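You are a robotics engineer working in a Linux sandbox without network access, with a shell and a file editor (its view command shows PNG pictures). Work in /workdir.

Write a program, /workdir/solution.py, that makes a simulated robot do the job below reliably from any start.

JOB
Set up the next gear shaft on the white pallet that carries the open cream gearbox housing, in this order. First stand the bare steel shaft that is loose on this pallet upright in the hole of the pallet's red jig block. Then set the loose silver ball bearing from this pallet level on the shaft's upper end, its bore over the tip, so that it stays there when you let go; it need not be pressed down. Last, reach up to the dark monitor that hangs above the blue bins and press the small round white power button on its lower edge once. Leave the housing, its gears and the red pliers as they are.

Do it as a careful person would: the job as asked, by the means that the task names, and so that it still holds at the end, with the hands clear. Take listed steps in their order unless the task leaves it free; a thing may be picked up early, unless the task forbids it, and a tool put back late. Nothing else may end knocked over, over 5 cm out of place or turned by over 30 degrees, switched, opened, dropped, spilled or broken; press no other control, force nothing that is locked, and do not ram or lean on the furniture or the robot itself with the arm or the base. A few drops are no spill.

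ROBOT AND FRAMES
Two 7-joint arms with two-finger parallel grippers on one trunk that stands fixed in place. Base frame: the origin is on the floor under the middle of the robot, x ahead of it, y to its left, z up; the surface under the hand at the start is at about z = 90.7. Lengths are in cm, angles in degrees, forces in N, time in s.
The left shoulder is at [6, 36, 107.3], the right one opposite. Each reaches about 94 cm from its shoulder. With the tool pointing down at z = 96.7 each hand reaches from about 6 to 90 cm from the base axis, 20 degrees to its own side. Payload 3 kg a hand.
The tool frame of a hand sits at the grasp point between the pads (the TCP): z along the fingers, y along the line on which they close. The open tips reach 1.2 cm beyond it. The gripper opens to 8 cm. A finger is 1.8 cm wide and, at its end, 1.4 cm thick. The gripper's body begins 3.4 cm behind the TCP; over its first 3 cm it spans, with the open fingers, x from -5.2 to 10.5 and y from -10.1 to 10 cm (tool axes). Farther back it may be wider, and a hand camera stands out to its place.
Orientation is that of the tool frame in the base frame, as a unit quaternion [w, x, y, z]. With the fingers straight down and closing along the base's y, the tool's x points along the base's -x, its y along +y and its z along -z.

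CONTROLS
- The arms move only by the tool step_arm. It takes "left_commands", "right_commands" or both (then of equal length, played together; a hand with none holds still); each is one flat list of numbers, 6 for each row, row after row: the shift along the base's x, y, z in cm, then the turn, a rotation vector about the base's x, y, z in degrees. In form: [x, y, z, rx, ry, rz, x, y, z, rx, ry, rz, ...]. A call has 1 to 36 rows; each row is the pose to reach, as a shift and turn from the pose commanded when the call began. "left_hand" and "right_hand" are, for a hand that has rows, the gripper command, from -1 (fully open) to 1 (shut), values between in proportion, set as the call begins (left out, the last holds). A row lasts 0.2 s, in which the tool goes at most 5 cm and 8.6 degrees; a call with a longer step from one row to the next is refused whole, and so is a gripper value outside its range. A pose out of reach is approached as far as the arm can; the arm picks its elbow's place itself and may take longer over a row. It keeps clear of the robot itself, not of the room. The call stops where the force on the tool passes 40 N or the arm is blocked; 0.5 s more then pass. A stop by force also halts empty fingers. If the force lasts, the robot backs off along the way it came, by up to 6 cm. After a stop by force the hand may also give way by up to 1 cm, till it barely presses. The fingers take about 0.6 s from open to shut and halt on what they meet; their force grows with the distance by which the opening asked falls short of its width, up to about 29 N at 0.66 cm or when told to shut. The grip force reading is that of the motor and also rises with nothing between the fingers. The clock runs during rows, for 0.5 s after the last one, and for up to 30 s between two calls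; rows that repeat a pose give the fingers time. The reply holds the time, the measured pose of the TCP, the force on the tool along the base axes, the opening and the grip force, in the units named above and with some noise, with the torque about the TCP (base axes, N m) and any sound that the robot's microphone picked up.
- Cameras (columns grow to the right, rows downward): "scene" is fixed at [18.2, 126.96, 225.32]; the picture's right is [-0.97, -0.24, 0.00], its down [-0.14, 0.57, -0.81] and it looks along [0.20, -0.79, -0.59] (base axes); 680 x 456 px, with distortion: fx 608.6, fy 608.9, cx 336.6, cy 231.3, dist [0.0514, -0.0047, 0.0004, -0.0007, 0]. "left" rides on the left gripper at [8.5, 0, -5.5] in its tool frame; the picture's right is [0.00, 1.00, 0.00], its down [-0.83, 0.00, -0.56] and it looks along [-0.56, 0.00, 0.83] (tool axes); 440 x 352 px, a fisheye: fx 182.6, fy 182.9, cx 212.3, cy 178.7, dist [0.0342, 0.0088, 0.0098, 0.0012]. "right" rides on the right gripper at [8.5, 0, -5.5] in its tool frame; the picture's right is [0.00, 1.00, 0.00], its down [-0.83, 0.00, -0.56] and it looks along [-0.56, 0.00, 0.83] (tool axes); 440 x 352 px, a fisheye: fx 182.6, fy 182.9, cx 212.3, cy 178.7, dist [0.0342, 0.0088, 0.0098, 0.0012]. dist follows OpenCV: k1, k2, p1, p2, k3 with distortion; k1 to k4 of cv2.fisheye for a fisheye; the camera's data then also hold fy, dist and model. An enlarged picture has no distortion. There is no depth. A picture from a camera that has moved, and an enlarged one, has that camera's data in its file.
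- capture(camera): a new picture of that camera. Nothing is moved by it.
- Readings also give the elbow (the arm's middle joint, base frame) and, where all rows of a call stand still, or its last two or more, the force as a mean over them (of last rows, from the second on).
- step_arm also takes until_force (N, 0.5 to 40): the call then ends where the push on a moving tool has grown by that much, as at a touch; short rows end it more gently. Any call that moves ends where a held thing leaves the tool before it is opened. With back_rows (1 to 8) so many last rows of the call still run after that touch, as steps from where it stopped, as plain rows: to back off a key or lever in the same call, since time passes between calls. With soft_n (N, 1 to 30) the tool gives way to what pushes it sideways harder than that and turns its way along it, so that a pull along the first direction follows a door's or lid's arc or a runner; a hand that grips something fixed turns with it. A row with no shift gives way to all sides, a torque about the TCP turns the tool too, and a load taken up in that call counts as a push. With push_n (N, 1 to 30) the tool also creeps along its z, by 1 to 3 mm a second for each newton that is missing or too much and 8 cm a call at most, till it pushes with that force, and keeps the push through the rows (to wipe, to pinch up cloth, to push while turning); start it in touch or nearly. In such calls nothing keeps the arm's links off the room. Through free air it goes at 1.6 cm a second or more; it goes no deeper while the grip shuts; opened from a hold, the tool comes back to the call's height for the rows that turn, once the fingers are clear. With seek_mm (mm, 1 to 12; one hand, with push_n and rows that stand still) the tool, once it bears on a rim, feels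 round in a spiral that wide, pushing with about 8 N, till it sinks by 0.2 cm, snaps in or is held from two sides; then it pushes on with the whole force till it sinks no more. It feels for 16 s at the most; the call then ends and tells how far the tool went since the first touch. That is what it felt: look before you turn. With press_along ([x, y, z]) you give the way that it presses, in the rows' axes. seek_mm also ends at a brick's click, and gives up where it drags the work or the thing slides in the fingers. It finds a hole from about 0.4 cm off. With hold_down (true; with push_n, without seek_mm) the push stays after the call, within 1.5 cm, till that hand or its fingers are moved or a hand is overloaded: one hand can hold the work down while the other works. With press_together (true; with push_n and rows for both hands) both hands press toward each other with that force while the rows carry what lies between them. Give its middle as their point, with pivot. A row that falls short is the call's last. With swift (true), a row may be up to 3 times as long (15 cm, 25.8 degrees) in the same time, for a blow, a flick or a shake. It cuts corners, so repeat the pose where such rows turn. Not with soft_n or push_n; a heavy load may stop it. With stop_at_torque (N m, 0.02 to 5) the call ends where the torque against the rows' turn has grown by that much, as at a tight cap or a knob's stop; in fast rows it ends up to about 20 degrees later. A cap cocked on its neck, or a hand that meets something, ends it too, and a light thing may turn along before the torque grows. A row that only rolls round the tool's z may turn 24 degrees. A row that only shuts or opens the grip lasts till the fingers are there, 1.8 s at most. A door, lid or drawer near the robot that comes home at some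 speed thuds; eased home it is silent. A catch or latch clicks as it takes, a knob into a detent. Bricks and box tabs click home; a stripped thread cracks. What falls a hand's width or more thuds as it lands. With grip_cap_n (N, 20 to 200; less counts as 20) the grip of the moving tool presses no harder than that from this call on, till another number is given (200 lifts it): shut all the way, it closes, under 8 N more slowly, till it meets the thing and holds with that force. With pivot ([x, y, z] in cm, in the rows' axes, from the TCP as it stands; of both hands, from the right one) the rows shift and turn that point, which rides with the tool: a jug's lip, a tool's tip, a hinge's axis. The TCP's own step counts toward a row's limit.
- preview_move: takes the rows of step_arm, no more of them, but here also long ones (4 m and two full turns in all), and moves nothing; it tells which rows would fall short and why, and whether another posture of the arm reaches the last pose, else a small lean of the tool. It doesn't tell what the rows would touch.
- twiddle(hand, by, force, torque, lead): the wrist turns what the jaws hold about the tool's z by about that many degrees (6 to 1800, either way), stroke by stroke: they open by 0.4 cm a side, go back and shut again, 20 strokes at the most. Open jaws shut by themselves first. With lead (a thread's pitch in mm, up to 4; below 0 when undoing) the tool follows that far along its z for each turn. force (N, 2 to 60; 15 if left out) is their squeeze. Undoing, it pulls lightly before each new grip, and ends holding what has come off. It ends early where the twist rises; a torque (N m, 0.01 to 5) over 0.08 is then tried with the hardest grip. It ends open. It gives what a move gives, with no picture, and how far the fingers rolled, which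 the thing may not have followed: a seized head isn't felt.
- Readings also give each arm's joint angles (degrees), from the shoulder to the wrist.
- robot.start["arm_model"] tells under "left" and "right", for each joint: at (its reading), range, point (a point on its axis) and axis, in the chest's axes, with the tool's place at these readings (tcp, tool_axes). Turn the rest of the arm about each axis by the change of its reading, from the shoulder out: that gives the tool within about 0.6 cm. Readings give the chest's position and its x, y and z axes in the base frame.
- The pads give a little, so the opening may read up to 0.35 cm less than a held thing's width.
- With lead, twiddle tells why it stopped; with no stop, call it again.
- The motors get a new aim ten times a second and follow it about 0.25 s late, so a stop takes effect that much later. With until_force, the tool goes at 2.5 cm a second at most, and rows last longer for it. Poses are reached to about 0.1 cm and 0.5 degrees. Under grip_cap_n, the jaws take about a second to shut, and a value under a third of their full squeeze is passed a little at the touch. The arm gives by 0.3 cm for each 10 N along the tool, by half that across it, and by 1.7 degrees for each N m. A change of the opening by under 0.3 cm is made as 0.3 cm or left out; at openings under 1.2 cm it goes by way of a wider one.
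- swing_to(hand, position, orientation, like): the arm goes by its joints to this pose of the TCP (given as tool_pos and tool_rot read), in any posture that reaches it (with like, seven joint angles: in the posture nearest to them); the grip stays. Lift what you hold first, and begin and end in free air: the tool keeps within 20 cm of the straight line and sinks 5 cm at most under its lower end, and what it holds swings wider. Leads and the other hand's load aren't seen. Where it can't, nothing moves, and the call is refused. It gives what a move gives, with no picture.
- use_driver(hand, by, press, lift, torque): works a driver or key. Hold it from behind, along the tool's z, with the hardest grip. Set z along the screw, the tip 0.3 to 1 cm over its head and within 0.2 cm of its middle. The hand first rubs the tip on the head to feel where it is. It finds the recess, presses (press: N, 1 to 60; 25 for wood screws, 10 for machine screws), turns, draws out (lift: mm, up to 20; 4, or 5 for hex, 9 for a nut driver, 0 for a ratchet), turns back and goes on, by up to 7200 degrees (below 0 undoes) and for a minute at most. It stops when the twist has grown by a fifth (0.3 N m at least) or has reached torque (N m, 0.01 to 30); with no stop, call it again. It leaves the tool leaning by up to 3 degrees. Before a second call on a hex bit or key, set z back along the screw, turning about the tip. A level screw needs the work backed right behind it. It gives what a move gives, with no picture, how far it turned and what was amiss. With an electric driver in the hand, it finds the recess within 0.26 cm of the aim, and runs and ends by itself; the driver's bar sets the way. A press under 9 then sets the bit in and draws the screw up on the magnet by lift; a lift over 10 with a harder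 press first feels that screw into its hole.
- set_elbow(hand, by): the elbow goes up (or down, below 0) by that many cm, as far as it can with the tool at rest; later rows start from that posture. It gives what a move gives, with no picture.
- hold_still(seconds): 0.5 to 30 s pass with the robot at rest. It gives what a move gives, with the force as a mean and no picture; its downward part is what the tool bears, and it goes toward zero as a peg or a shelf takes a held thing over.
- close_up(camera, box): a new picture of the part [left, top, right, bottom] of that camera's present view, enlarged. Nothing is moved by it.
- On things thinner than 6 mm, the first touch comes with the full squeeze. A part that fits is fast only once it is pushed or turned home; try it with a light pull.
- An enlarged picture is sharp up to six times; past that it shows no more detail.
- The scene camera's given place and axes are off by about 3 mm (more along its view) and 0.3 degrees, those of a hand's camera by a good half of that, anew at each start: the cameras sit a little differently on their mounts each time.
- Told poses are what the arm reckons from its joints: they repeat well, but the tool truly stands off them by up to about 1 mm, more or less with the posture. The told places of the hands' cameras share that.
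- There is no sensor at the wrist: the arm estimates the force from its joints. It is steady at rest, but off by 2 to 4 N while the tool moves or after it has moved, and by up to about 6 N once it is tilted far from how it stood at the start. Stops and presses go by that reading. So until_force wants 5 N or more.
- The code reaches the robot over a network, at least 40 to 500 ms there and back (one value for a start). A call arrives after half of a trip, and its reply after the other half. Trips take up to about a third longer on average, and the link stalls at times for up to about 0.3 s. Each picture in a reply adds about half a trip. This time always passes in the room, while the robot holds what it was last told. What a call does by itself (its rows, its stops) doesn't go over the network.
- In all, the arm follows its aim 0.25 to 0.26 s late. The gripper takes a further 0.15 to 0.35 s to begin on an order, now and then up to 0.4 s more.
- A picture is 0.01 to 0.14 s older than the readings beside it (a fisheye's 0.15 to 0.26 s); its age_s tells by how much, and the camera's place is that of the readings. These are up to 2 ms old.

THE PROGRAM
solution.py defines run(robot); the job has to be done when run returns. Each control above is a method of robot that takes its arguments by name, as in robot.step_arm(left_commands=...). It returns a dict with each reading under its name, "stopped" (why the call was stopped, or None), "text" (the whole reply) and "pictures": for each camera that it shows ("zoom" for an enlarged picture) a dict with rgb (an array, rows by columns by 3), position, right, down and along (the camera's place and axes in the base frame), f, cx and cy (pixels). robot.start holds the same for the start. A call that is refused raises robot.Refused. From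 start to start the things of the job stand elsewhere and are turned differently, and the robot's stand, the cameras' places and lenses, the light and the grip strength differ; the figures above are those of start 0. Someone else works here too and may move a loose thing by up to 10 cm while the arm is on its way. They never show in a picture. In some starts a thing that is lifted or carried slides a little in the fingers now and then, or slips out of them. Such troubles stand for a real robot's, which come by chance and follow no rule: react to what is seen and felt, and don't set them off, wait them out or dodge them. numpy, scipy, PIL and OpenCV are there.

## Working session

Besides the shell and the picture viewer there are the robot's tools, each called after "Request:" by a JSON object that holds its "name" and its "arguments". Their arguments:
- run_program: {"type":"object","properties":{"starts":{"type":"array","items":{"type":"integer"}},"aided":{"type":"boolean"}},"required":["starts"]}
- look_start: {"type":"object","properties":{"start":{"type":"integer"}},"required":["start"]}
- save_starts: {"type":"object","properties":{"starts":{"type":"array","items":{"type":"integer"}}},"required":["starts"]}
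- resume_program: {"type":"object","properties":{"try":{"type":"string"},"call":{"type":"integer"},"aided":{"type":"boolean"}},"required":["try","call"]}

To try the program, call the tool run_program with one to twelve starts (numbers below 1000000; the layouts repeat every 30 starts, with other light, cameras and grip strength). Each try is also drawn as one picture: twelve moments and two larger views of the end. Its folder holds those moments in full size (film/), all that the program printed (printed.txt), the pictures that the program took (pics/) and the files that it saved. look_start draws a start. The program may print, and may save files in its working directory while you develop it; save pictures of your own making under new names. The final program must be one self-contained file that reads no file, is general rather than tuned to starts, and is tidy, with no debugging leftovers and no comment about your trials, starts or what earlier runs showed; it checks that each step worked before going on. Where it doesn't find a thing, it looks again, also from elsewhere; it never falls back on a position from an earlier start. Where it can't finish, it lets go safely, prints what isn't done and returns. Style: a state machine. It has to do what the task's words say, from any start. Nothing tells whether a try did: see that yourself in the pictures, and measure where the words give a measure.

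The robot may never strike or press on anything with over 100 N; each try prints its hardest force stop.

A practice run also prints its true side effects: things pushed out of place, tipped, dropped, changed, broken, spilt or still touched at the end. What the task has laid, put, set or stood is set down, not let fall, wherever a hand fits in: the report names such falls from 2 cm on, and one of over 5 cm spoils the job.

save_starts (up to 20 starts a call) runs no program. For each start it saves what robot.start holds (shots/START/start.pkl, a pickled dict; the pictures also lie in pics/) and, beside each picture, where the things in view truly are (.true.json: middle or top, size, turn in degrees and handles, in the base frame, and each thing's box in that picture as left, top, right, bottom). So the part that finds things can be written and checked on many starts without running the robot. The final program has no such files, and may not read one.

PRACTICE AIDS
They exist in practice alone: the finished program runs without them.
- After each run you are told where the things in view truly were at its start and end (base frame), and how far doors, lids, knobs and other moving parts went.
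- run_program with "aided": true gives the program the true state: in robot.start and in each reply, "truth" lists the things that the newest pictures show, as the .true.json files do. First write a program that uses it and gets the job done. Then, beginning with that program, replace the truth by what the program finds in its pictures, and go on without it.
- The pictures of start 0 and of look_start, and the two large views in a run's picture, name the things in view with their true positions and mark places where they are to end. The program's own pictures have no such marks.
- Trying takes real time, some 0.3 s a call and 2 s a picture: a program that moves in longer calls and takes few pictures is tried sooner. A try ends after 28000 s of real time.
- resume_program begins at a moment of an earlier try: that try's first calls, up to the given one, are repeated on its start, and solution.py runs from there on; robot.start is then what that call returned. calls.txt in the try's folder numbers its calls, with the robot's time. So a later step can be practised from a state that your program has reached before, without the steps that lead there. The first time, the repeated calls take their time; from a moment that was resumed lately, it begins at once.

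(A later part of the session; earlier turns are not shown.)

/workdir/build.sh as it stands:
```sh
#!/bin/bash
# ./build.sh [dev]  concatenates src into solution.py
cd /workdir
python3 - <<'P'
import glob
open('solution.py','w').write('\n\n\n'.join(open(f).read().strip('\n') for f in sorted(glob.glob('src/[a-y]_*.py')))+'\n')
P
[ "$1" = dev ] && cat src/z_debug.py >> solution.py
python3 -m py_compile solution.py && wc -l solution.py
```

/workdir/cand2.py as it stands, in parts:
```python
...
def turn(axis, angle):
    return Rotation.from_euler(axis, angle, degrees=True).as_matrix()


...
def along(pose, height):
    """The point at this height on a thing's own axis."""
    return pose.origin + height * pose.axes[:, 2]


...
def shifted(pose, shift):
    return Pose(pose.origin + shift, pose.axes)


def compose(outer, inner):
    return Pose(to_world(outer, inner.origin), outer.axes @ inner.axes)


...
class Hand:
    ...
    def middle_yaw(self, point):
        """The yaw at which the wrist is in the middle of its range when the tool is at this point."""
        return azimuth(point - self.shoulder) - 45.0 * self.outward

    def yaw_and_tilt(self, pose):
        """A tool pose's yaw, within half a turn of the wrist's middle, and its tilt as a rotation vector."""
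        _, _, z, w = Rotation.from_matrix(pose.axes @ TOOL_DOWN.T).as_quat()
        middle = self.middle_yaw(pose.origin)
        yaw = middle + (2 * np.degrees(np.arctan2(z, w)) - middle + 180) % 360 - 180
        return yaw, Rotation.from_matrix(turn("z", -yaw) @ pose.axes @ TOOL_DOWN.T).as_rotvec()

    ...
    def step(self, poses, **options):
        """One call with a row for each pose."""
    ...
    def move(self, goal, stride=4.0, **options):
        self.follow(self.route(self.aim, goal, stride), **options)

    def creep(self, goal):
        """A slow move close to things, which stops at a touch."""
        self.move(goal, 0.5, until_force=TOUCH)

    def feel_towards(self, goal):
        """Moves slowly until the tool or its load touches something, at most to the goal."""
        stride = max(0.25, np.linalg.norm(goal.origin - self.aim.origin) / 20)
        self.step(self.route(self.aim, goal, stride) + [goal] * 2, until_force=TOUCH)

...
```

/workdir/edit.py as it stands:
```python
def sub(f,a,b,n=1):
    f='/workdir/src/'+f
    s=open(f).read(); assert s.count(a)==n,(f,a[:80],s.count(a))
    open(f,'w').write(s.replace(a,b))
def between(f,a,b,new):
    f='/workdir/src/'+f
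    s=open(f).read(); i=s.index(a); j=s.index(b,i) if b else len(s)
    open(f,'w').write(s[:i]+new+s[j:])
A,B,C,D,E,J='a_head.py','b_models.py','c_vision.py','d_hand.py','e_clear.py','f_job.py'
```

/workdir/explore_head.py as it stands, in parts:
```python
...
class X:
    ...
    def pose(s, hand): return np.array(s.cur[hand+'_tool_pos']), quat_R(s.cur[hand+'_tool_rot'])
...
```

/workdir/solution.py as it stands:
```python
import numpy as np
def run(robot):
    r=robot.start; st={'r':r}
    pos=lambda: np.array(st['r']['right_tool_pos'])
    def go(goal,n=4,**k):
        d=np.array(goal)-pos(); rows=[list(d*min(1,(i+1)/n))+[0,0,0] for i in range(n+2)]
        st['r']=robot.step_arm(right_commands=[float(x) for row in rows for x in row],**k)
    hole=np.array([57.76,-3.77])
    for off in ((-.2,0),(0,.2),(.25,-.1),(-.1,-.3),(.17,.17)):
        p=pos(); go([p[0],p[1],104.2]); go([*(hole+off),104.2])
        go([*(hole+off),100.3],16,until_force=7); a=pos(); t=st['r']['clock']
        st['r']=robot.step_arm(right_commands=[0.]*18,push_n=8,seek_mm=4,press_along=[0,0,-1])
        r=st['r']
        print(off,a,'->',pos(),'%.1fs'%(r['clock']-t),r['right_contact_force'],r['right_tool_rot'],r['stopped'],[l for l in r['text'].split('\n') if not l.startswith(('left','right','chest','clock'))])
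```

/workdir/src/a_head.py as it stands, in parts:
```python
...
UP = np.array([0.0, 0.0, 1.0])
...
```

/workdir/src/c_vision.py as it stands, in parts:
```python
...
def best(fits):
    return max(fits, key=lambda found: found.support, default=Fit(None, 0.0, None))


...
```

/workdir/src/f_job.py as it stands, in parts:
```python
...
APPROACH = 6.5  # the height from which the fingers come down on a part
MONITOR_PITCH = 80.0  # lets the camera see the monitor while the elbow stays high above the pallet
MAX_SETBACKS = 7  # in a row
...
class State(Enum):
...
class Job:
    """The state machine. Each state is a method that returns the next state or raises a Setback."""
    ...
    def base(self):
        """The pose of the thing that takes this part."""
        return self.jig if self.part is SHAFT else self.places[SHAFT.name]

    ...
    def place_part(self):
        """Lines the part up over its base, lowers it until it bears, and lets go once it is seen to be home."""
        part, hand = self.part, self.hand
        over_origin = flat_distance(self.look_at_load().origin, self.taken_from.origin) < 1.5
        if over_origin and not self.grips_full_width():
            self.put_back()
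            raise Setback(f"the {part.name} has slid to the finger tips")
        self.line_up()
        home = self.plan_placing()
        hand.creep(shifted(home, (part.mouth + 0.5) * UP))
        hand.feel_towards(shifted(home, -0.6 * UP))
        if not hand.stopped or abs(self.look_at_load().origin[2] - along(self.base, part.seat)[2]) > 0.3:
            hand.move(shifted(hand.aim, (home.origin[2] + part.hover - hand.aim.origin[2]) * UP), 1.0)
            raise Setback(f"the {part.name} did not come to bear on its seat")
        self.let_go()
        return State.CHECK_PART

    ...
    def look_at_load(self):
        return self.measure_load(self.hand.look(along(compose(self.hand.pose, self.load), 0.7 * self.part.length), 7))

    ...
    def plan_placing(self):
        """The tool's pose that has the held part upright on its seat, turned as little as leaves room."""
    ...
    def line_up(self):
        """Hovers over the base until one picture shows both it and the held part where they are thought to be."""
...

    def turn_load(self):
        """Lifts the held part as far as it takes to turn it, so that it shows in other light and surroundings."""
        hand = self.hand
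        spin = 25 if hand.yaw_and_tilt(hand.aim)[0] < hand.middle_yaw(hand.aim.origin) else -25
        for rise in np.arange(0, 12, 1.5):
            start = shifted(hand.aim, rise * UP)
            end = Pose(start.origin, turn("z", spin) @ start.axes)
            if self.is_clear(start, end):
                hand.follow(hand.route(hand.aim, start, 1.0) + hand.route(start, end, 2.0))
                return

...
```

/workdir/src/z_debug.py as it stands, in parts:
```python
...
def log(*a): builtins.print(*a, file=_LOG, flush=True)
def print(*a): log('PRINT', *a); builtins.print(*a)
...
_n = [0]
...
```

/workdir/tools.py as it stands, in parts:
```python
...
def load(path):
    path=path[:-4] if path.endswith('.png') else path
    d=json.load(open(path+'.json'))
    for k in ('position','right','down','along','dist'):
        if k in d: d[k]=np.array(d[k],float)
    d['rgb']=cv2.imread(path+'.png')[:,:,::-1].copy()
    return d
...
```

```bash
cd /workdir
python3 - <<'P'
exec(open('edit.py').read())
sub(J,'''        hand.creep(shifted(home, (part.mouth + 0.5) * UP))
        hand.feel_towards(shifted(home, -0.6 * UP))
''','''        self.lower_part(home)
''')
sub(J,'''    def turn_load(self):''','''    def lower_part(self, home):
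        """Lowers the held part until it bears. Where it comes down on a rim, it is lifted and tried a little aside."""
        part, hand = self.part, self.hand
        for nudge in NUDGES:
            hand.move(shifted(hand.aim, 0.6 * UP), 0.5)
            hand.creep(shifted(home, nudge + (part.mouth + 0.4) * UP))
            error = (along(self.base, part.seat) + nudge - compose(hand.pose, self.load).origin) * [1, 1, 0]
            hand.creep(shifted(hand.aim, error))
            hand.feel_towards(shifted(hand.aim, -(part.mouth + 1.0) * UP))
            if hand.pose.origin[2] < home.origin[2] + part.mouth / 2:
                return

    def turn_load(self):''')
sub(J,'''MONITOR_PITCH =''','''NUDGES = [np.zeros(3)] + [turn("z", angle) @ [0.15, 0, 0] for angle in (0, 120, 240, 60, 180, 300)]
MONITOR_PITCH =''')
P
cat > insert_tail.py <<'P'

DRAW = False
def _place(self):
    part, hand = self.part, self.hand
    self.look_at_load()
    for k in range(4):
        self.line_up()
        home = self.plan_placing()
        err = lambda: ((compose(hand.pose, self.load).origin - along(self.base, part.seat))[:2]).round(2)
        for mode in (0, 1):
            hand.creep(shifted(home, (part.mouth + 0.5) * UP)); e0 = err()
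            if mode: hand.creep(shifted(hand.aim, np.append(-e0, 0)))
            e1 = err()
            hand.feel_towards(shifted(hand.aim, -0.4 * UP)); e2 = err()
            hand.feel_towards(shifted(hand.aim, -1.0 * UP))
            log('INS', k, mode, 'hole', self.base.origin, e0, e1, e2, 'STALL' if hand.stopped else 'in')
            hand.move(shifted(home, part.hover * UP), 1.0)
        self.turn_load()
        if k % 2 == 0: self.turn_load()
    self.line_up()
    for bias in ((.22, 0), (-.12, -.18)):
        keep = self.jig; self.jig = shifted(keep, np.append(bias, 0)); n = _n[0]
        home = self.plan_placing(); self.lower_part(home)
        log('HEX', bias, 'calls', _n[0] - n, 'z off %.2f' % (hand.pose.origin[2] - home.origin[2]))
        self.jig = keep
        hand.move(shifted(hand.aim, (home.origin[2] + part.hover - hand.aim.origin[2]) * UP), 1.0)
    return State.END
Job.place_part = _place
P
./build.sh dev && cat insert_tail.py >> solution.py
```

```text
1320 solution.py
```

Request:
{"name": "run_program", "arguments": {"starts": [122,113]}}

```text
start 122: the program ran to its end; ended at 190 s after 121 calls; force stops 0; side effects: shaft is still touched; picture: runs/040_start122/film.png
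truly, at the start (base frame, cm): steel shaft middle [49.6, -9.2, 97.4], turned 145.0 degrees; near jig's hole top [57.8, -3.8, 92.8], turned 179.0 degrees; ball bearing middle [58.9, 7.5, 92.7], turned -28.0 degrees; mouth of the shaft's upper journal top [49.7, -9.2, 101.9], turned 145.0 degrees; oil bottle cap middle [83.2, -27.2, 130.2], turned -180.0 degrees; oil bottle middle [83.2, -27.2, 126.3], turned -180.0 degrees; thumb screw middle [61.5, 59.3, 100.8], turned 180.0 degrees; parts bin middle [94.4, -41.0, 129.4], turned -180.0 degrees; parts bin middle [91.9, -16.5, 129.4], turned 180.0 degrees; cross screwdriver middle [72.0, 43.0, 93.5], turned -172.0 degrees; track roller middle [63.6, -34.6, 88.0], turned to 0.0 degrees (shut 0.0, open 360.0); track roller middle [63.6, -39.2, 88.0], turned to 0.0 degrees (shut 0.0, open 360.0); track roller middle [63.6, -30.1, 88.0], turned to 0.0 degrees (shut 0.0, open 360.0); gearbox cover middle [61.5, 69.1, 102.9], turned 180.0 degrees; track roller middle [63.6, -43.7, 88.0], turned to 0.0 degrees (shut 0.0, open 360.0); press ram middle [97.5, 51.5, 121.4], slid to -0.0 (shut 0.0, open 6.1)
truly, at the end (base frame, cm): steel shaft middle [57.7, -4.1, 104.1], turned 46.0 degrees; near jig's hole top [57.8, -3.7, 92.8], turned 179.0 degrees; ball bearing middle [58.9, 7.5, 92.7], turned -28.0 degrees; mouth of the shaft's upper journal top [57.7, -4.1, 108.6], turned 46.0 degrees; shaft jig middle [57.8, -3.7, 93.8], turned 179.0 degrees; workpiece pallet middle [47.3, -0.7, 90.7], turned -180.0 degrees; large gear assembly middle [39.5, -2.7, 99.8], turned 180.0 degrees; output shaft middle [39.4, -2.7, 99.8], turned to 0.0 degrees (shut 0.0, open 360.0); input shaft middle [39.7, -9.3, 99.8], turned to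 0.3 degrees (shut 0.0, open 360.0); small gear assembly middle [39.3, -9.3, 99.8], turned 180.0 degrees; gearbox housing middle [39.5, -4.0, 95.9], turned 180.0 degrees; circlip pliers middle [45.7, 7.8, 92.6], turned -33.0 degrees; pliers handle middle [46.9, 12.0, 92.6], turned to 30.0 degrees (shut 0.0, open 38.0); track roller middle [63.6, -21.0, 88.0], turned to 0.0 degrees (shut 0.0, open 360.0); track roller middle [63.6, 15.4, 88.0], turned to 0.0 degrees (shut 0.0, open 360.0); track roller middle [63.6, -25.5, 88.0], turned to 0.0 degrees (shut 0.0, open 360.0)
truly, parts that move: track roller turns from 0 (shut) to 360 (open) degrees: 0 at the start, 0 to 0 on the way, 0 at the end; track roller turns from 0 (shut) to 360 (open) degrees: 0 at the start, 0 to 0 on the way, 0 at the end; track roller turns from 0 (shut) to 360 (open) degrees: 0 at the start, 0 to 0 on the way, 0 at the end; track roller turns from 0 (shut) to 360 (open) degrees: 0 at the start, 0 to 0 on the way, 0 at the end; press ram slides from 0 (shut) to 61 (open) mm: -0 at the start, -0 to -0 on the way, -0 at the end; track roller turns from 0 (shut) to 360 (open) degrees: 0 at the start, 0 to 0 on the way, 0 at the end; track roller turns from 0 (shut) to 360 (open) degrees: 0 at the start, 0 to 0 on the way, 0 at the end; input shaft turns from 0 (shut) to 360 (open) degrees: 0.1 at the start, 0.1 to 0.3 on the way, 0.3 at the end
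Not done: stand the shaft in the jig
Not done: set the bearing on the shaft
Not done: press the monitor's power button

start 113: the program ran to its end; ended at 232 s after 132 calls; force stops 0; side effects: shaft is still touched; picture: runs/040_start113/film.png
truly, at the start (base frame, cm): steel shaft middle [52.5, -16.0, 97.4], turned -81.0 degrees; near jig's hole top [59.7, -4.1, 92.8], turned 79.0 degrees; ball bearing middle [62.3, 12.2, 92.7], turned -98.0 degrees; mouth of the shaft's upper journal top [52.5, -16.0, 101.9], turned -81.0 degrees; thumb screw middle [61.5, 59.3, 100.8], turned 180.0 degrees; parts bin middle [94.4, -41.0, 129.4], turned -180.0 degrees; 4 mm hex driver bit middle [84.4, 19.7, 108.2], turned -180.0 degrees; 5 mm hex driver bit middle [84.4, 18.1, 108.2], turned -180.0 degrees; parts bin middle [91.9, -16.5, 129.4], turned 180.0 degrees; cross screwdriver middle [72.0, 43.0, 93.5], turned -172.0 degrees; track roller middle [63.6, -34.6, 88.0], turned to 0.0 degrees (shut 0.0, open 360.0); track roller middle [63.6, -39.2, 88.0], turned to 0.0 degrees (shut 0.0, open 360.0); track roller middle [63.6, -30.1, 88.0], turned to 0.0 degrees (shut 0.0, open 360.0); gearbox cover middle [61.5, 69.1, 102.9], turned 180.0 degrees; track roller middle [63.6, -43.7, 88.0], turned to 0.0 degrees (shut 0.0, open 360.0); press ram middle [97.5, 51.5, 121.4], slid to -0.0 (shut 0.0, open 6.1)
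truly, at the end (base frame, cm): steel shaft middle [59.7, -4.4, 104.0], turned -81.0 degrees; near jig's hole top [59.7, -4.1, 92.8], turned 79.0 degrees; ball bearing middle [62.3, 12.2, 92.7], turned -98.0 degrees; mouth of the shaft's upper journal top [59.7, -4.4, 108.5], turned -81.0 degrees; shaft jig middle [59.7, -4.1, 93.8], turned 79.0 degrees; workpiece pallet middle [47.3, -0.7, 90.7], turned -180.0 degrees; large gear assembly middle [39.5, -2.7, 99.8], turned -180.0 degrees; output shaft middle [39.4, -2.7, 99.8], turned to -0.0 degrees (shut 0.0, open 360.0); input shaft middle [39.9, -9.3, 99.8], turned to 0.0 degrees (shut 0.0, open 360.0); small gear assembly middle [39.5, -9.3, 99.8], turned -180.0 degrees; gearbox housing middle [39.5, -4.0, 95.9], turned -180.0 degrees; pliers handle middle [46.9, 12.0, 92.6], turned to 30.0 degrees (shut 0.0, open 38.0); circlip pliers middle [45.7, 7.8, 92.6], turned -33.0 degrees; track roller middle [63.6, -21.0, 88.0], turned to 0.0 degrees (shut 0.0, open 360.0); track roller middle [63.6, 15.4, 88.0], turned to 0.0 degrees (shut 0.0, open 360.0); track roller middle [63.6, -25.5, 88.0], turned to 0.0 degrees (shut 0.0, open 360.0)
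truly, parts that move: track roller turns from 0 (shut) to 360 (open) degrees: 0 at the start, 0 to 0 on the way, 0 at the end; track roller turns from 0 (shut) to 360 (open) degrees: 0 at the start, 0 to 0 on the way, 0 at the end; track roller turns from 0 (shut) to 360 (open) degrees: 0 at the start, 0 to 0 on the way, 0 at the end; track roller turns from 0 (shut) to 360 (open) degrees: 0 at the start, 0 to 0 on the way, 0 at the end; press ram slides from 0 (shut) to 61 (open) mm: -0 at the start, -0 to -0 on the way, -0 at the end; track roller turns from 0 (shut) to 360 (open) degrees: 0 at the start, 0 to 0 on the way, 0 at the end; track roller turns from 0 (shut) to 360 (open) degrees: 0 at the start, 0 to 0 on the way, 0 at the end; input shaft turns from 0 (shut) to 360 (open) degrees: -0 at the start, -0 to -0 on the way, 0 at the end
Not done: stand the shaft in the jig
Not done: set the bearing on the shaft
Not done: press the monitor's power button
```

```bash
cd /workdir && grep -h "^INS\|^HEX\|PRINT" runs/040_start*/log.txt
```

```text
INS 0 0 hole [59.67 -4.04 95.66] [-0.04  0.05] [-0.04  0.05] [-0.03  0.07] in
INS 0 1 hole [59.67 -4.04 95.66] [-0.01  0.05] [-0.01 -0.04] [ 0.02 -0.05] in
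INS 1 0 hole [59.69 -4.03 95.67] [0.02 0.01] [0.02 0.01] [ 0.   -0.03] in
INS 1 1 hole [59.69 -4.03 95.67] [ 0.   -0.02] [ 0.   -0.02] [ 0.01 -0.03] in
INS 2 0 hole [59.69 -4.03 95.69] [ 0.03 -0.02] [ 0.03 -0.02] [-0.   -0.02] in
INS 2 1 hole [59.69 -4.03 95.69] [-0.04 -0.02] [-0.04 -0.02] [-0.02 -0.03] in
INS 3 0 hole [59.69 -4.04 95.69] [-0.    0.01] [-0.    0.01] [-0.02  0.01] in
INS 3 1 hole [59.69 -4.04 95.69] [-0.02 -0.07] [0.04 0.02] [0.02 0.05] in
HEX (0.22, 0) calls 24 z off 0.06
HEX (-0.12, -0.18) calls 28 z off 2.96
PRINT Not done: stand the shaft in the jig
PRINT Not done: set the bearing on the shaft
PRINT Not done: press the monitor's power button
INS 0 0 hole [57.72 -3.78 95.6 ] [-0.01 -0.  ] [-0.01 -0.  ] [-0.02 -0.01] STALL
INS 0 1 hole [57.72 -3.78 95.6 ] [-0.07  0.02] [ 0.05 -0.02] [ 0.06 -0.04] in
INS 1 0 hole [57.71 -3.8  95.6 ] [-0.06  0.02] [-0.06  0.02] [-0.05  0.  ] in
INS 1 1 hole [57.71 -3.8  95.6 ] [-0.04 -0.02] [-0.04 -0.02] [-0.02 -0.03] in
INS 2 0 hole [57.74 -3.85 95.66] [-0.02  0.01] [-0.02  0.01] [-0.02  0.02] in
INS 2 1 hole [57.74 -3.85 95.66] [-0.01 -0.04] [-0.01 -0.04] [-0.08  0.  ] in
INS 3 0 hole [57.72 -3.83 95.65] [-0.07  0.09] [-0.07  0.09] [-0.03  0.03] in
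INS 3 1 hole [57.72 -3.83 95.65] [-0.02 -0.01] [-0.02 -0.01] [-0.04 -0.01] in
HEX (0.22, 0) calls 12 z off 0.03
HEX (-0.12, -0.18) calls 28 z off 2.91
PRINT Not done: stand the shaft in the jig
PRINT Not done: set the bearing on the shaft
PRINT Not done: press the monitor's power button
```

```bash
cd /workdir
cat > map_tail.py <<'P'

DRAW = False
def _place(self):
    part, hand = self.part, self.hand
    self.look_at_load()
    for k in range(2):
        self.line_up()
        home = self.plan_placing()
        log('LINE', k, 'hole', self.base.origin, 'load', self.load.origin, self.load.axes[:, 2], 'yaw %.0f' % hand.yaw_and_tilt(home)[0])
        hand.creep(shifted(home, (part.mouth + 0.4) * UP))
        for axis in (0, 1):
            for off in (-.18, .18, -.13, .13, -.08, .08, -.03, .03):
                top = shifted(home, (part.mouth + 0.3) * UP + off * home.axes[:, axis] * [1, 1, 0])
                hand.step([shifted(hand.aim, (top.origin[2] + .5 - hand.aim.origin[2]) * UP)] * 2 + [shifted(top, .5 * UP)] * 2 + [shifted(top, .25 * UP)] + [top] * 2)
                e = (compose(hand.pose, self.load).origin - self.base.origin) * [1, 1, 0] @ home.axes
                hand.feel_towards(shifted(hand.aim, -0.9 * UP))
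                if hand.stopped: e = (compose(hand.pose, self.load).origin - self.base.origin) * [1, 1, 0] @ home.axes
                log('MAP', k, axis, '%.3f %.3f' % tuple(e[:2]), int(not hand.stopped), '%.2f' % (compose(hand.pose, self.load).origin[2] - self.base.origin[2]))
        hand.move(shifted(hand.aim, 3.5 * UP), 1.0)
        if k == 0:
            s = 90 if hand.yaw_and_tilt(hand.aim)[0] < hand.middle_yaw(hand.aim.origin) else -90
            hand.move(shifted(hand.aim, 3 * UP)); hand.move(Pose(hand.aim.origin, turn('z', s) @ hand.aim.axes))
    return State.END
Job.place_part = _place
P
./build.sh dev && cat map_tail.py >> solution.py
cat > mapshow.py <<'P'
import glob,sys,numpy as np
for f in sorted(glob.glob(f'runs/{sys.argv[1]}_*/log.txt')):
    L=open(f).read().split('\n')
    for k in '01':
        M=np.array([[float(x) for x in l.split()[2:]] for l in L if l.startswith('MAP '+k)])
        if not len(M): continue
        g=np.arange(-.2,.2,.005); best=[]
        for r in (.09,.1,.11,.12,.13,.14):
            d=np.hypot(M[:,1]-g[:,None,None],M[:,2]-g[None,:,None]); p=1/(1+np.exp((d-r)/.015)); ll=np.where(M[:,3]>0,p,1-p).clip(1e-3).prod(2)
            best.append((ll.sum(),r,(ll.sum(1)@g)/ll.sum(),(ll.sum(0)@g)/ll.sum()))
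        b=max(best); print(f[5:-8],[l for l in L if l.startswith('LINE '+k)][0][5:],'| r %.2f centre %.3f %.3f'%b[1:],'in %d/%d'%(M[:,3].sum(),len(M)),'contact z %.2f'%np.median(M[M[:,3]==0,4]))
P
```

```text
1320 solution.py
```

Request:
{"name": "run_program", "arguments": {"starts": [122,113,101,108,115]}}

```text
start 122: the program ran to its end; ended at 181 s after 101 calls; force stops 0; side effects: shaft is still touched; picture: runs/041_start122/film.png
truly, at the start (base frame, cm): steel shaft middle [49.6, -9.2, 97.4], turned 145.0 degrees; near jig's hole top [57.8, -3.8, 92.8], turned 179.0 degrees; ball bearing middle [58.9, 7.5, 92.7], turned -28.0 degrees; mouth of the shaft's upper journal top [49.7, -9.2, 101.9], turned 145.0 degrees; oil bottle cap middle [83.2, -27.2, 130.2], turned -180.0 degrees; oil bottle middle [83.2, -27.2, 126.3], turned -180.0 degrees; thumb screw middle [61.5, 59.3, 100.8], turned 180.0 degrees; parts bin middle [94.4, -41.0, 129.4], turned -180.0 degrees; parts bin middle [91.9, -16.5, 129.4], turned 180.0 degrees; cross screwdriver middle [72.0, 43.0, 93.5], turned -172.0 degrees; track roller middle [63.6, -34.6, 88.0], turned to 0.0 degrees (shut 0.0, open 360.0); track roller middle [63.6, -39.2, 88.0], turned to 0.0 degrees (shut 0.0, open 360.0); track roller middle [63.6, -30.1, 88.0], turned to 0.0 degrees (shut 0.0, open 360.0); gearbox cover middle [61.5, 69.1, 102.9], turned 180.0 degrees; track roller middle [63.6, -43.7, 88.0], turned to 0.0 degrees (shut 0.0, open 360.0); press ram middle [97.5, 51.5, 121.4], slid to -0.0 (shut 0.0, open 6.1)
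truly, at the end (base frame, cm): steel shaft middle [57.8, -3.8, 103.9], turned 55.0 degrees; near jig's hole top [57.8, -3.7, 92.8], turned 179.0 degrees; ball bearing middle [58.9, 7.6, 92.7], turned -28.0 degrees; mouth of the shaft's upper journal top [57.8, -3.7, 108.4], turned 55.0 degrees; shaft jig middle [57.8, -3.7, 93.8], turned 179.0 degrees; workpiece pallet middle [47.3, -0.7, 90.7], turned -180.0 degrees; large gear assembly middle [39.5, -2.6, 99.8], turned -180.0 degrees; output shaft middle [39.4, -2.6, 99.8], turned to 0.0 degrees (shut 0.0, open 360.0); input shaft middle [39.7, -9.2, 99.8], turned to 0.3 degrees (shut 0.0, open 360.0); small gear assembly middle [39.3, -9.2, 99.8], turned 180.0 degrees; gearbox housing middle [39.5, -4.0, 95.9], turned -180.0 degrees; pliers handle middle [46.9, 12.1, 92.6], turned to 30.0 degrees (shut 0.0, open 38.0); circlip pliers middle [45.7, 7.8, 92.6], turned -33.0 degrees; track roller middle [63.6, -21.0, 88.0], turned to 0.0 degrees (shut 0.0, open 360.0); track roller middle [63.6, 15.4, 88.0], turned to 0.0 degrees (shut 0.0, open 360.0); track roller middle [63.6, -25.5, 88.0], turned to 0.0 degrees (shut 0.0, open 360.0)
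truly, parts that move: track roller turns from 0 (shut) to 360 (open) degrees: 0 at the start, 0 to 0 on the way, 0 at the end; track roller turns from 0 (shut) to 360 (open) degrees: 0 at the start, 0 to 0 on the way, 0 at the end; track roller turns from 0 (shut) to 360 (open) degrees: 0 at the start, 0 to 0 on the way, 0 at the end; track roller turns from 0 (shut) to 360 (open) degrees: 0 at the start, 0 to 0 on the way, 0 at the end; press ram slides from 0 (shut) to 61 (open) mm: -0 at the start, -0 to -0 on the way, -0 at the end; track roller turns from 0 (shut) to 360 (open) degrees: 0 at the start, 0 to 0 on the way, 0 at the end; track roller turns from 0 (shut) to 360 (open) degrees: 0 at the start, 0 to 0 on the way, 0 at the end; input shaft turns from 0 (shut) to 360 (open) degrees: 0.1 at the start, 0.1 to 0.3 on the way, 0.3 at the end
Not done: stand the shaft in the jig
Not done: set the bearing on the shaft
Not done: press the monitor's power button

start 113: the program ran to its end; ended at 202 s after 100 calls; force stops 0; side effects: shaft is still touched; picture: runs/041_start113/film.png
truly, at the start (base frame, cm): steel shaft middle [52.5, -16.0, 97.4], turned -81.0 degrees; near jig's hole top [59.7, -4.1, 92.8], turned 79.0 degrees; ball bearing middle [62.3, 12.2, 92.7], turned -98.0 degrees; mouth of the shaft's upper journal top [52.5, -16.0, 101.9], turned -81.0 degrees; thumb screw middle [61.5, 59.3, 100.8], turned 180.0 degrees; parts bin middle [94.4, -41.0, 129.4], turned -180.0 degrees; 4 mm hex driver bit middle [84.4, 19.7, 108.2], turned -180.0 degrees; 5 mm hex driver bit middle [84.4, 18.1, 108.2], turned -180.0 degrees; parts bin middle [91.9, -16.5, 129.4], turned 180.0 degrees; cross screwdriver middle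 [72.0, 43.0, 93.5], turned -172.0 degrees; track roller middle [63.6, -34.6, 88.0], turned to 0.0 degrees (shut 0.0, open 360.0); track roller middle [63.6, -39.2, 88.0], turned to 0.0 degrees (shut 0.0, open 360.0); track roller middle [63.6, -30.1, 88.0], turned to 0.0 degrees (shut 0.0, open 360.0); gearbox cover middle [61.5, 69.1, 102.9], turned 180.0 degrees; track roller middle [63.6, -43.7, 88.0], turned to 0.0 degrees (shut 0.0, open 360.0); press ram middle [97.5, 51.5, 121.4], slid to -0.0 (shut 0.0, open 6.1)
truly, at the end (base frame, cm): steel shaft middle [59.8, -3.9, 103.9], turned -171.0 degrees; near jig's hole top [59.7, -4.0, 92.8], turned 79.0 degrees; ball bearing middle [62.3, 12.3, 92.7], turned -98.0 degrees; mouth of the shaft's upper journal top [59.8, -4.0, 108.4], turned -171.0 degrees; shaft jig middle [59.7, -4.0, 93.8], turned 79.0 degrees; workpiece pallet middle [47.3, -0.7, 90.7], turned -180.0 degrees; large gear assembly middle [39.5, -2.6, 99.8], turned -180.0 degrees; output shaft middle [39.4, -2.6, 99.8], turned to -0.0 degrees (shut 0.0, open 360.0); input shaft middle [39.9, -9.2, 99.8], turned to -0.0 degrees (shut 0.0, open 360.0); small gear assembly middle [39.5, -9.2, 99.8], turned -180.0 degrees; gearbox housing middle [39.5, -4.0, 95.9], turned -180.0 degrees; pliers handle middle [46.9, 12.1, 92.6], turned to 30.0 degrees (shut 0.0, open 38.0); circlip pliers middle [45.7, 7.8, 92.6], turned -33.0 degrees; track roller middle [63.6, -21.0, 88.0], turned to 0.0 degrees (shut 0.0, open 360.0); track roller middle [63.6, 15.4, 88.0], turned to 0.0 degrees (shut 0.0, open 360.0); track roller middle [63.6, -25.5, 88.0], turned to 0.0 degrees (shut 0.0, open 360.0)
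truly, parts that move: track roller turns from 0 (shut) to 360 (open) degrees: 0 at the start, 0 to 0 on the way, 0 at the end; track roller turns from 0 (shut) to 360 (open) degrees: 0 at the start, 0 to 0 on the way, 0 at the end; track roller turns from 0 (shut) to 360 (open) degrees: 0 at the start, 0 to 0 on the way, 0 at the end; track roller turns from 0 (shut) to 360 (open) degrees: 0 at the start, 0 to 0 on the way, 0 at the end; press ram slides from 0 (shut) to 61 (open) mm: -0 at the start, -0 to -0 on the way, -0 at the end; track roller turns from 0 (shut) to 360 (open) degrees: 0 at the start, 0 to 0 on the way, 0 at the end; track roller turns from 0 (shut) to 360 (open) degrees: 0 at the start, 0 to 0 on the way, 0 at the end; input shaft turns from 0 (shut) to 360 (open) degrees: -0 at the start, -0 to -0 on the way, -0 at the end
Not done: stand the shaft in the jig
Not done: set the bearing on the shaft
Not done: press the monitor's power button

start 101: the program ran to its end; ended at 183 s after 100 calls; force stops 0; side effects: shaft is still touched; picture: runs/041_start101/film.png
truly, at the start (base frame, cm): steel shaft middle [55.7, -15.8, 97.4], turned 21.0 degrees; near jig's hole top [57.2, -1.1, 92.8], turned 180.0 degrees; ball bearing middle [61.5, 10.5, 92.7], turned -18.0 degrees; mouth of the shaft's upper journal top [55.7, -15.8, 101.9], turned 21.0 degrees; oil bottle middle [83.2, -27.2, 126.3], turned -180.0 degrees; thumb screw middle [61.5, 59.3, 100.8], turned 180.0 degrees; green acknowledge button middle [88.5, 26.4, 111.1], slid to -0.0 (shut 0.0, open 0.3); parts bin middle [94.4, -41.0, 129.4], turned -180.0 degrees; 4 mm hex driver bit middle [84.4, 19.7, 108.2], turned -180.0 degrees; 5 mm hex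 driver bit middle [84.4, 18.1, 108.2], turned -180.0 degrees; parts bin middle [91.9, -16.5, 129.4], turned 180.0 degrees; washer middle [86.7, -8.0, 124.4], turned -120.0 degrees; cross screwdriver middle [72.0, 43.0, 93.5], turned -172.0 degrees; track roller middle [63.6, -34.6, 88.0], turned to 0.0 degrees (shut 0.0, open 360.0); track roller middle [63.6, -39.2, 88.0], turned to 0.0 degrees (shut 0.0, open 360.0); track roller middle [63.6, -30.1, 88.0], turned to 0.0 degrees (shut 0.0, open 360.0)
truly, at the end (base frame, cm): steel shaft middle [57.1, -1.1, 103.9], turned 111.0 degrees; near jig's hole top [57.1, -1.1, 92.8], turned 180.0 degrees; ball bearing middle [61.5, 10.6, 92.7], turned -18.0 degrees; mouth of the shaft's upper journal top [57.1, -1.1, 108.4], turned 111.0 degrees; shaft jig middle [57.1, -1.1, 93.8], turned 180.0 degrees; workpiece pallet middle [47.3, -0.6, 90.7], turned -180.0 degrees; large gear assembly middle [39.5, -2.6, 99.8], turned -180.0 degrees; output shaft middle [39.4, -2.6, 99.8], turned to 0.0 degrees (shut 0.0, open 360.0); input shaft middle [39.9, -9.2, 99.8], turned to 0.0 degrees (shut 0.0, open 360.0); small gear assembly middle [39.5, -9.2, 99.8], turned -180.0 degrees; gearbox housing middle [39.5, -3.9, 95.9], turned -180.0 degrees; pliers handle middle [46.9, 12.1, 92.6], turned to 30.0 degrees (shut 0.0, open 38.0); circlip pliers middle [45.7, 7.9, 92.6], turned -33.0 degrees; track roller middle [63.6, 15.4, 88.0], turned to 0.0 degrees (shut 0.0, open 360.0); track roller middle [63.6, -21.0, 88.0], turned to 0.0 degrees (shut 0.0, open 360.0); track roller middle [63.6, 20.0, 88.0], turned to 0.0 degrees (shut 0.0, open 360.0)
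truly, parts that move: green acknowledge button slides from 0 (shut) to 3 (open) mm: -0 at the start, -0 to -0 on the way, -0 at the end; track roller turns from 0 (shut) to 360 (open) degrees: 0 at the start, 0 to 0 on the way, 0 at the end; track roller turns from 0 (shut) to 360 (open) degrees: 0 at the start, 0 to 0 on the way, 0 at the end; track roller turns from 0 (shut) to 360 (open) degrees: 0 at the start, 0 to 0 on the way, 0 at the end; track roller turns from 0 (shut) to 360 (open) degrees: 0 at the start, 0 to 0 on the way, 0 at the end; track roller turns from 0 (shut) to 360 (open) degrees: 0 at the start, 0 to 0 on the way, 0 at the end; input shaft turns from 0 (shut) to 360 (open) degrees: -0 at the start, -0 to -0 on the way, 0 at the end; track roller turns from 0 (shut) to 360 (open) degrees: 0 at the start, 0 to 0 on the way, 0 at the end
Not done: stand the shaft in the jig
Not done: set the bearing on the shaft
Not done: press the monitor's power button

start 108: the program ran to its end; ended at 178 s after 100 calls; force stops 0; side effects: shaft is still touched; picture: runs/041_start108/film.png
truly, at the start (base frame, cm): steel shaft middle [68.4, -9.8, 97.4], turned 98.0 degrees; near jig's hole top [62.2, -1.1, 92.8], turned 180.0 degrees; ball bearing middle [63.2, 6.9, 92.7], turned 179.0 degrees; mouth of the shaft's upper journal top [68.4, -9.8, 101.9], turned 98.0 degrees; oil bottle middle [88.2, -27.2, 126.3], turned -180.0 degrees; thumb screw middle [66.5, 59.3, 100.8], turned 180.0 degrees; 4 mm hex driver bit middle [89.4, 19.7, 108.2], turned -180.0 degrees; input shaft middle [44.9, -9.3, 99.8], turned to -0.0 degrees (shut 0.0, open 360.0); small gear assembly middle [44.5, -9.3, 99.8], turned -180.0 degrees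; 5 mm hex driver bit middle [89.4, 18.1, 108.2], turned -180.0 degrees; parts bin middle [99.4, -41.0, 129.4], turned -180.0 degrees; cross screwdriver middle [77.0, 43.0, 93.5], turned -172.0 degrees; track roller middle [68.6, -34.6, 88.0], turned to 0.0 degrees (shut 0.0, open 360.0); track roller middle [68.6, -39.2, 88.0], turned to 0.0 degrees (shut 0.0, open 360.0); track roller middle [68.6, -30.1, 88.0], turned to 0.0 degrees (shut 0.0, open 360.0); gearbox cover middle [66.5, 69.1, 102.9], turned 180.0 degrees
truly, at the end (base frame, cm): steel shaft middle [62.1, -1.1, 103.8], turned -172.0 degrees; near jig's hole top [62.1, -1.1, 92.8], turned -180.0 degrees; ball bearing middle [63.2, 7.0, 92.7], turned 179.0 degrees; mouth of the shaft's upper journal top [62.1, -1.2, 108.3], turned -172.0 degrees; shaft jig middle [62.1, -1.1, 93.8], turned -180.0 degrees; workpiece pallet middle [52.3, -0.7, 90.7], turned -180.0 degrees; large gear assembly middle [44.5, -2.6, 99.8], turned -180.0 degrees; output shaft middle [44.4, -2.6, 99.8], turned to 0.0 degrees (shut 0.0, open 360.0); input shaft middle [44.9, -9.2, 99.8], turned to 0.0 degrees (shut 0.0, open 360.0); small gear assembly middle [44.5, -9.2, 99.8], turned -180.0 degrees; gearbox housing middle [44.5, -4.0, 95.9], turned -180.0 degrees; pliers handle middle [51.9, 12.1, 92.6], turned to 30.0 degrees (shut 0.0, open 38.0); circlip pliers middle [50.7, 7.9, 92.6], turned -33.0 degrees; track roller middle [68.6, 15.4, 88.0], turned to 0.0 degrees (shut 0.0, open 360.0); track roller middle [68.6, -21.0, 88.0], turned to 0.0 degrees (shut 0.0, open 360.0); track roller middle [68.6, 20.0, 88.0], turned to 0.0 degrees (shut 0.0, open 360.0)
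truly, parts that move: input shaft turns from 0 (shut) to 360 (open) degrees: -0 at the start, -0 to -0 on the way, 0 at the end; track roller turns from 0 (shut) to 360 (open) degrees: 0 at the start, 0 to 0 on the way, 0 at the end; track roller turns from 0 (shut) to 360 (open) degrees: 0 at the start, 0 to 0 on the way, 0 at the end; track roller turns from 0 (shut) to 360 (open) degrees: 0 at the start, 0 to 0 on the way, 0 at the end; track roller turns from 0 (shut) to 360 (open) degrees: 0 at the start, 0 to 0 on the way, 0 at the end; track roller turns from 0 (shut) to 360 (open) degrees: 0 at the start, 0 to 0 on the way, 0 at the end; track roller turns from 0 (shut) to 360 (open) degrees: 0 at the start, 0 to 0 on the way, 0 at the end; track roller turns from 0 (shut) to 360 (open) degrees: 0 at the start, 0 to 0 on the way, 0 at the end
Not done: stand the shaft in the jig
Not done: set the bearing on the shaft
Not done: press the monitor's power button

start 115: the program ran to its end; ended at 194 s after 102 calls; force stops 0; side effects: shaft is still touched; picture: runs/041_start115/film.png
truly, at the start (base frame, cm): steel shaft middle [55.7, -11.5, 97.4], turned 98.0 degrees; near jig's hole top [54.3, -2.8, 92.8], turned 102.0 degrees; ball bearing middle [52.7, 13.2, 92.7], turned 3.0 degrees; mouth of the shaft's upper journal top [55.7, -11.5, 101.9], turned 98.0 degrees; oil bottle middle [78.2, -27.2, 126.3], turned -180.0 degrees; parts bin middle [89.4, -41.0, 129.4], turned -180.0 degrees; 4 mm hex driver bit middle [79.4, 19.7, 108.2], turned -180.0 degrees; parts bin middle [86.9, -16.5, 129.4], turned 180.0 degrees; 5 mm hex driver bit middle [79.4, 18.1, 108.2], turned -180.0 degrees; thumb screw middle [56.5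, 59.3, 100.8], turned 180.0 degrees; press ram middle [92.5, 51.5, 121.4], slid to -0.0 (shut 0.0, open 6.1); cross screwdriver middle [67.0, 43.0, 93.5], turned -172.0 degrees; parts bin middle [89.4, -44.0, 108.9], turned -180.0 degrees; washer middle [86.9, -7.7, 124.7], turned 150.0 degrees; track roller middle [58.6, -34.6, 88.0], turned to 0.0 degrees (shut 0.0, open 360.0); track roller middle [58.6, -39.2, 88.0], turned to 0.0 degrees (shut 0.0, open 360.0)
truly, at the end (base frame, cm): steel shaft middle [53.4, -4.8, 104.6], turned -174.0 degrees; near jig's hole top [53.9, -4.8, 92.8], turned 102.0 degrees; ball bearing middle [52.7, 10.5, 92.7], turned 3.0 degrees; mouth of the shaft's upper journal top [53.7, -4.8, 109.1], turned -174.0 degrees; shaft jig middle [53.9, -4.8, 93.8], turned 102.0 degrees; large gear assembly middle [34.5, -5.4, 99.8], turned 180.0 degrees; output shaft middle [34.4, -5.4, 99.8], turned to -0.0 degrees (shut 0.0, open 360.0); workpiece pallet middle [42.3, -3.4, 90.7], turned 180.0 degrees; input shaft middle [34.9, -12.0, 99.8], turned to 0.0 degrees (shut 0.0, open 360.0); small gear assembly middle [34.5, -12.0, 99.8], turned 180.0 degrees; gearbox housing middle [34.5, -6.7, 95.9], turned 180.0 degrees; pliers handle middle [41.9, 9.3, 92.6], turned to 30.0 degrees (shut 0.0, open 38.0); circlip pliers middle [40.7, 5.1, 92.6], turned -34.0 degrees; track roller middle [58.6, 10.9, 88.0], turned to -105.2 degrees (shut 0.0, open 360.0); track roller middle [58.6, -21.0, 88.0], turned to 0.0 degrees (shut 0.0, open 360.0); track roller middle [58.6, 15.4, 88.0], turned to 0.0 degrees (shut 0.0, open 360.0)
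truly, parts that move: press ram slides from 0 (shut) to 61 (open) mm: -0 at the start, -0 to -0 on the way, -0 at the end; track roller turns from 0 (shut) to 360 (open) degrees: 0 at the start, 0 to 0 on the way, 0 at the end; track roller turns from 0 (shut) to 360 (open) degrees: 0 at the start, 0 to 0 on the way, 0 at the end; track roller turns from 0 (shut) to 360 (open) degrees: 0 at the start, 0 to 0 on the way, 0 at the end; input shaft turns from 0 (shut) to 360 (open) degrees: -0 at the start, -0 to -0 on the way, 0 at the end; track roller turns from 0 (shut) to 360 (open) degrees: 0 at the start, 0 to 0 on the way, 0 at the end; track roller turns from 0 (shut) to 360 (open) degrees: 0 at the start, 0 to 0 on the way, 0 at the end; track roller turns from 0 (shut) to 360 (open) degrees: 0 at the start, 0 to 0 on the way, 0 at the end
Not done: stand the shaft in the jig
Not done: set the bearing on the shaft
Not done: press the monitor's power button
```

```bash
cd /workdir && python3 mapshow.py 041; grep -h "PRINT Set" runs/041_*/log.txt
```

```text
041_start101 0 hole [57.15 -1.1  95.76] load [ 0.08 -0.01  7.85] [-0.    0.01 -1.  ] yaw 66 | r 0.12 centre 0.036 0.010 in 8/16 contact z 0.07
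041_start101 1 hole [57.15 -1.03 95.73] load [ 0.12 -0.07  7.86] [-0.01  0.01 -1.  ] yaw 156 | r 0.12 centre 0.044 0.001 in 8/16 contact z 0.10
041_start108 0 hole [62.24 -1.14 95.71] load [-0.02 -0.05  7.83] [ 0.01 -0.   -1.  ] yaw 66 | r 0.12 centre 0.022 -0.008 in 9/16 contact z 0.10
041_start108 1 hole [62.2  -1.05 95.68] load [ 0.09 -0.06  7.85] [ 0.  0. -1.] yaw 156 | r 0.14 centre 0.109 -0.007 in 8/16 contact z 0.11
041_start113 0 hole [59.67 -4.05 95.71] load [ 0.1  -0.06  7.86] [-0.    0.01 -1.  ] yaw 84 | r 0.11 centre -0.066 0.005 in 7/16 contact z 0.07
041_start113 1 hole [59.66 -3.96 95.71] load [ 0.27 -0.01  7.86] [-0.02  0.01 -1.  ] yaw -6 | r 0.14 centre 0.047 0.027 in 9/16 contact z 0.09
041_start115 0 hole [54.32 -2.72 95.73] load [ 0.08  0.09 10.64] [ 0.   -0.01 -1.  ] yaw 72 | r 0.09 centre -0.040 -0.017 in 7/16 contact z 0.12
041_start115 1 hole [53.84 -4.71 95.65] load [ 2.2  -0.1  11.06] [-0.23  0.   -0.97] yaw 162 | r 0.09 centre 0.159 0.009 in 1/16 contact z 0.18
041_start122 0 hole [57.72 -3.76 95.59] load [ 0.11 -0.04  7.82] [-0.  0. -1.] yaw 180 | r 0.14 centre 0.146 -0.012 in 4/16 contact z 0.11
041_start122 1 hole [57.77 -3.77 95.64] load [0.01 0.   7.81] [ 0.  0. -1.] yaw 90 | r 0.14 centre 0.018 0.097 in 9/16 contact z 0.08
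```

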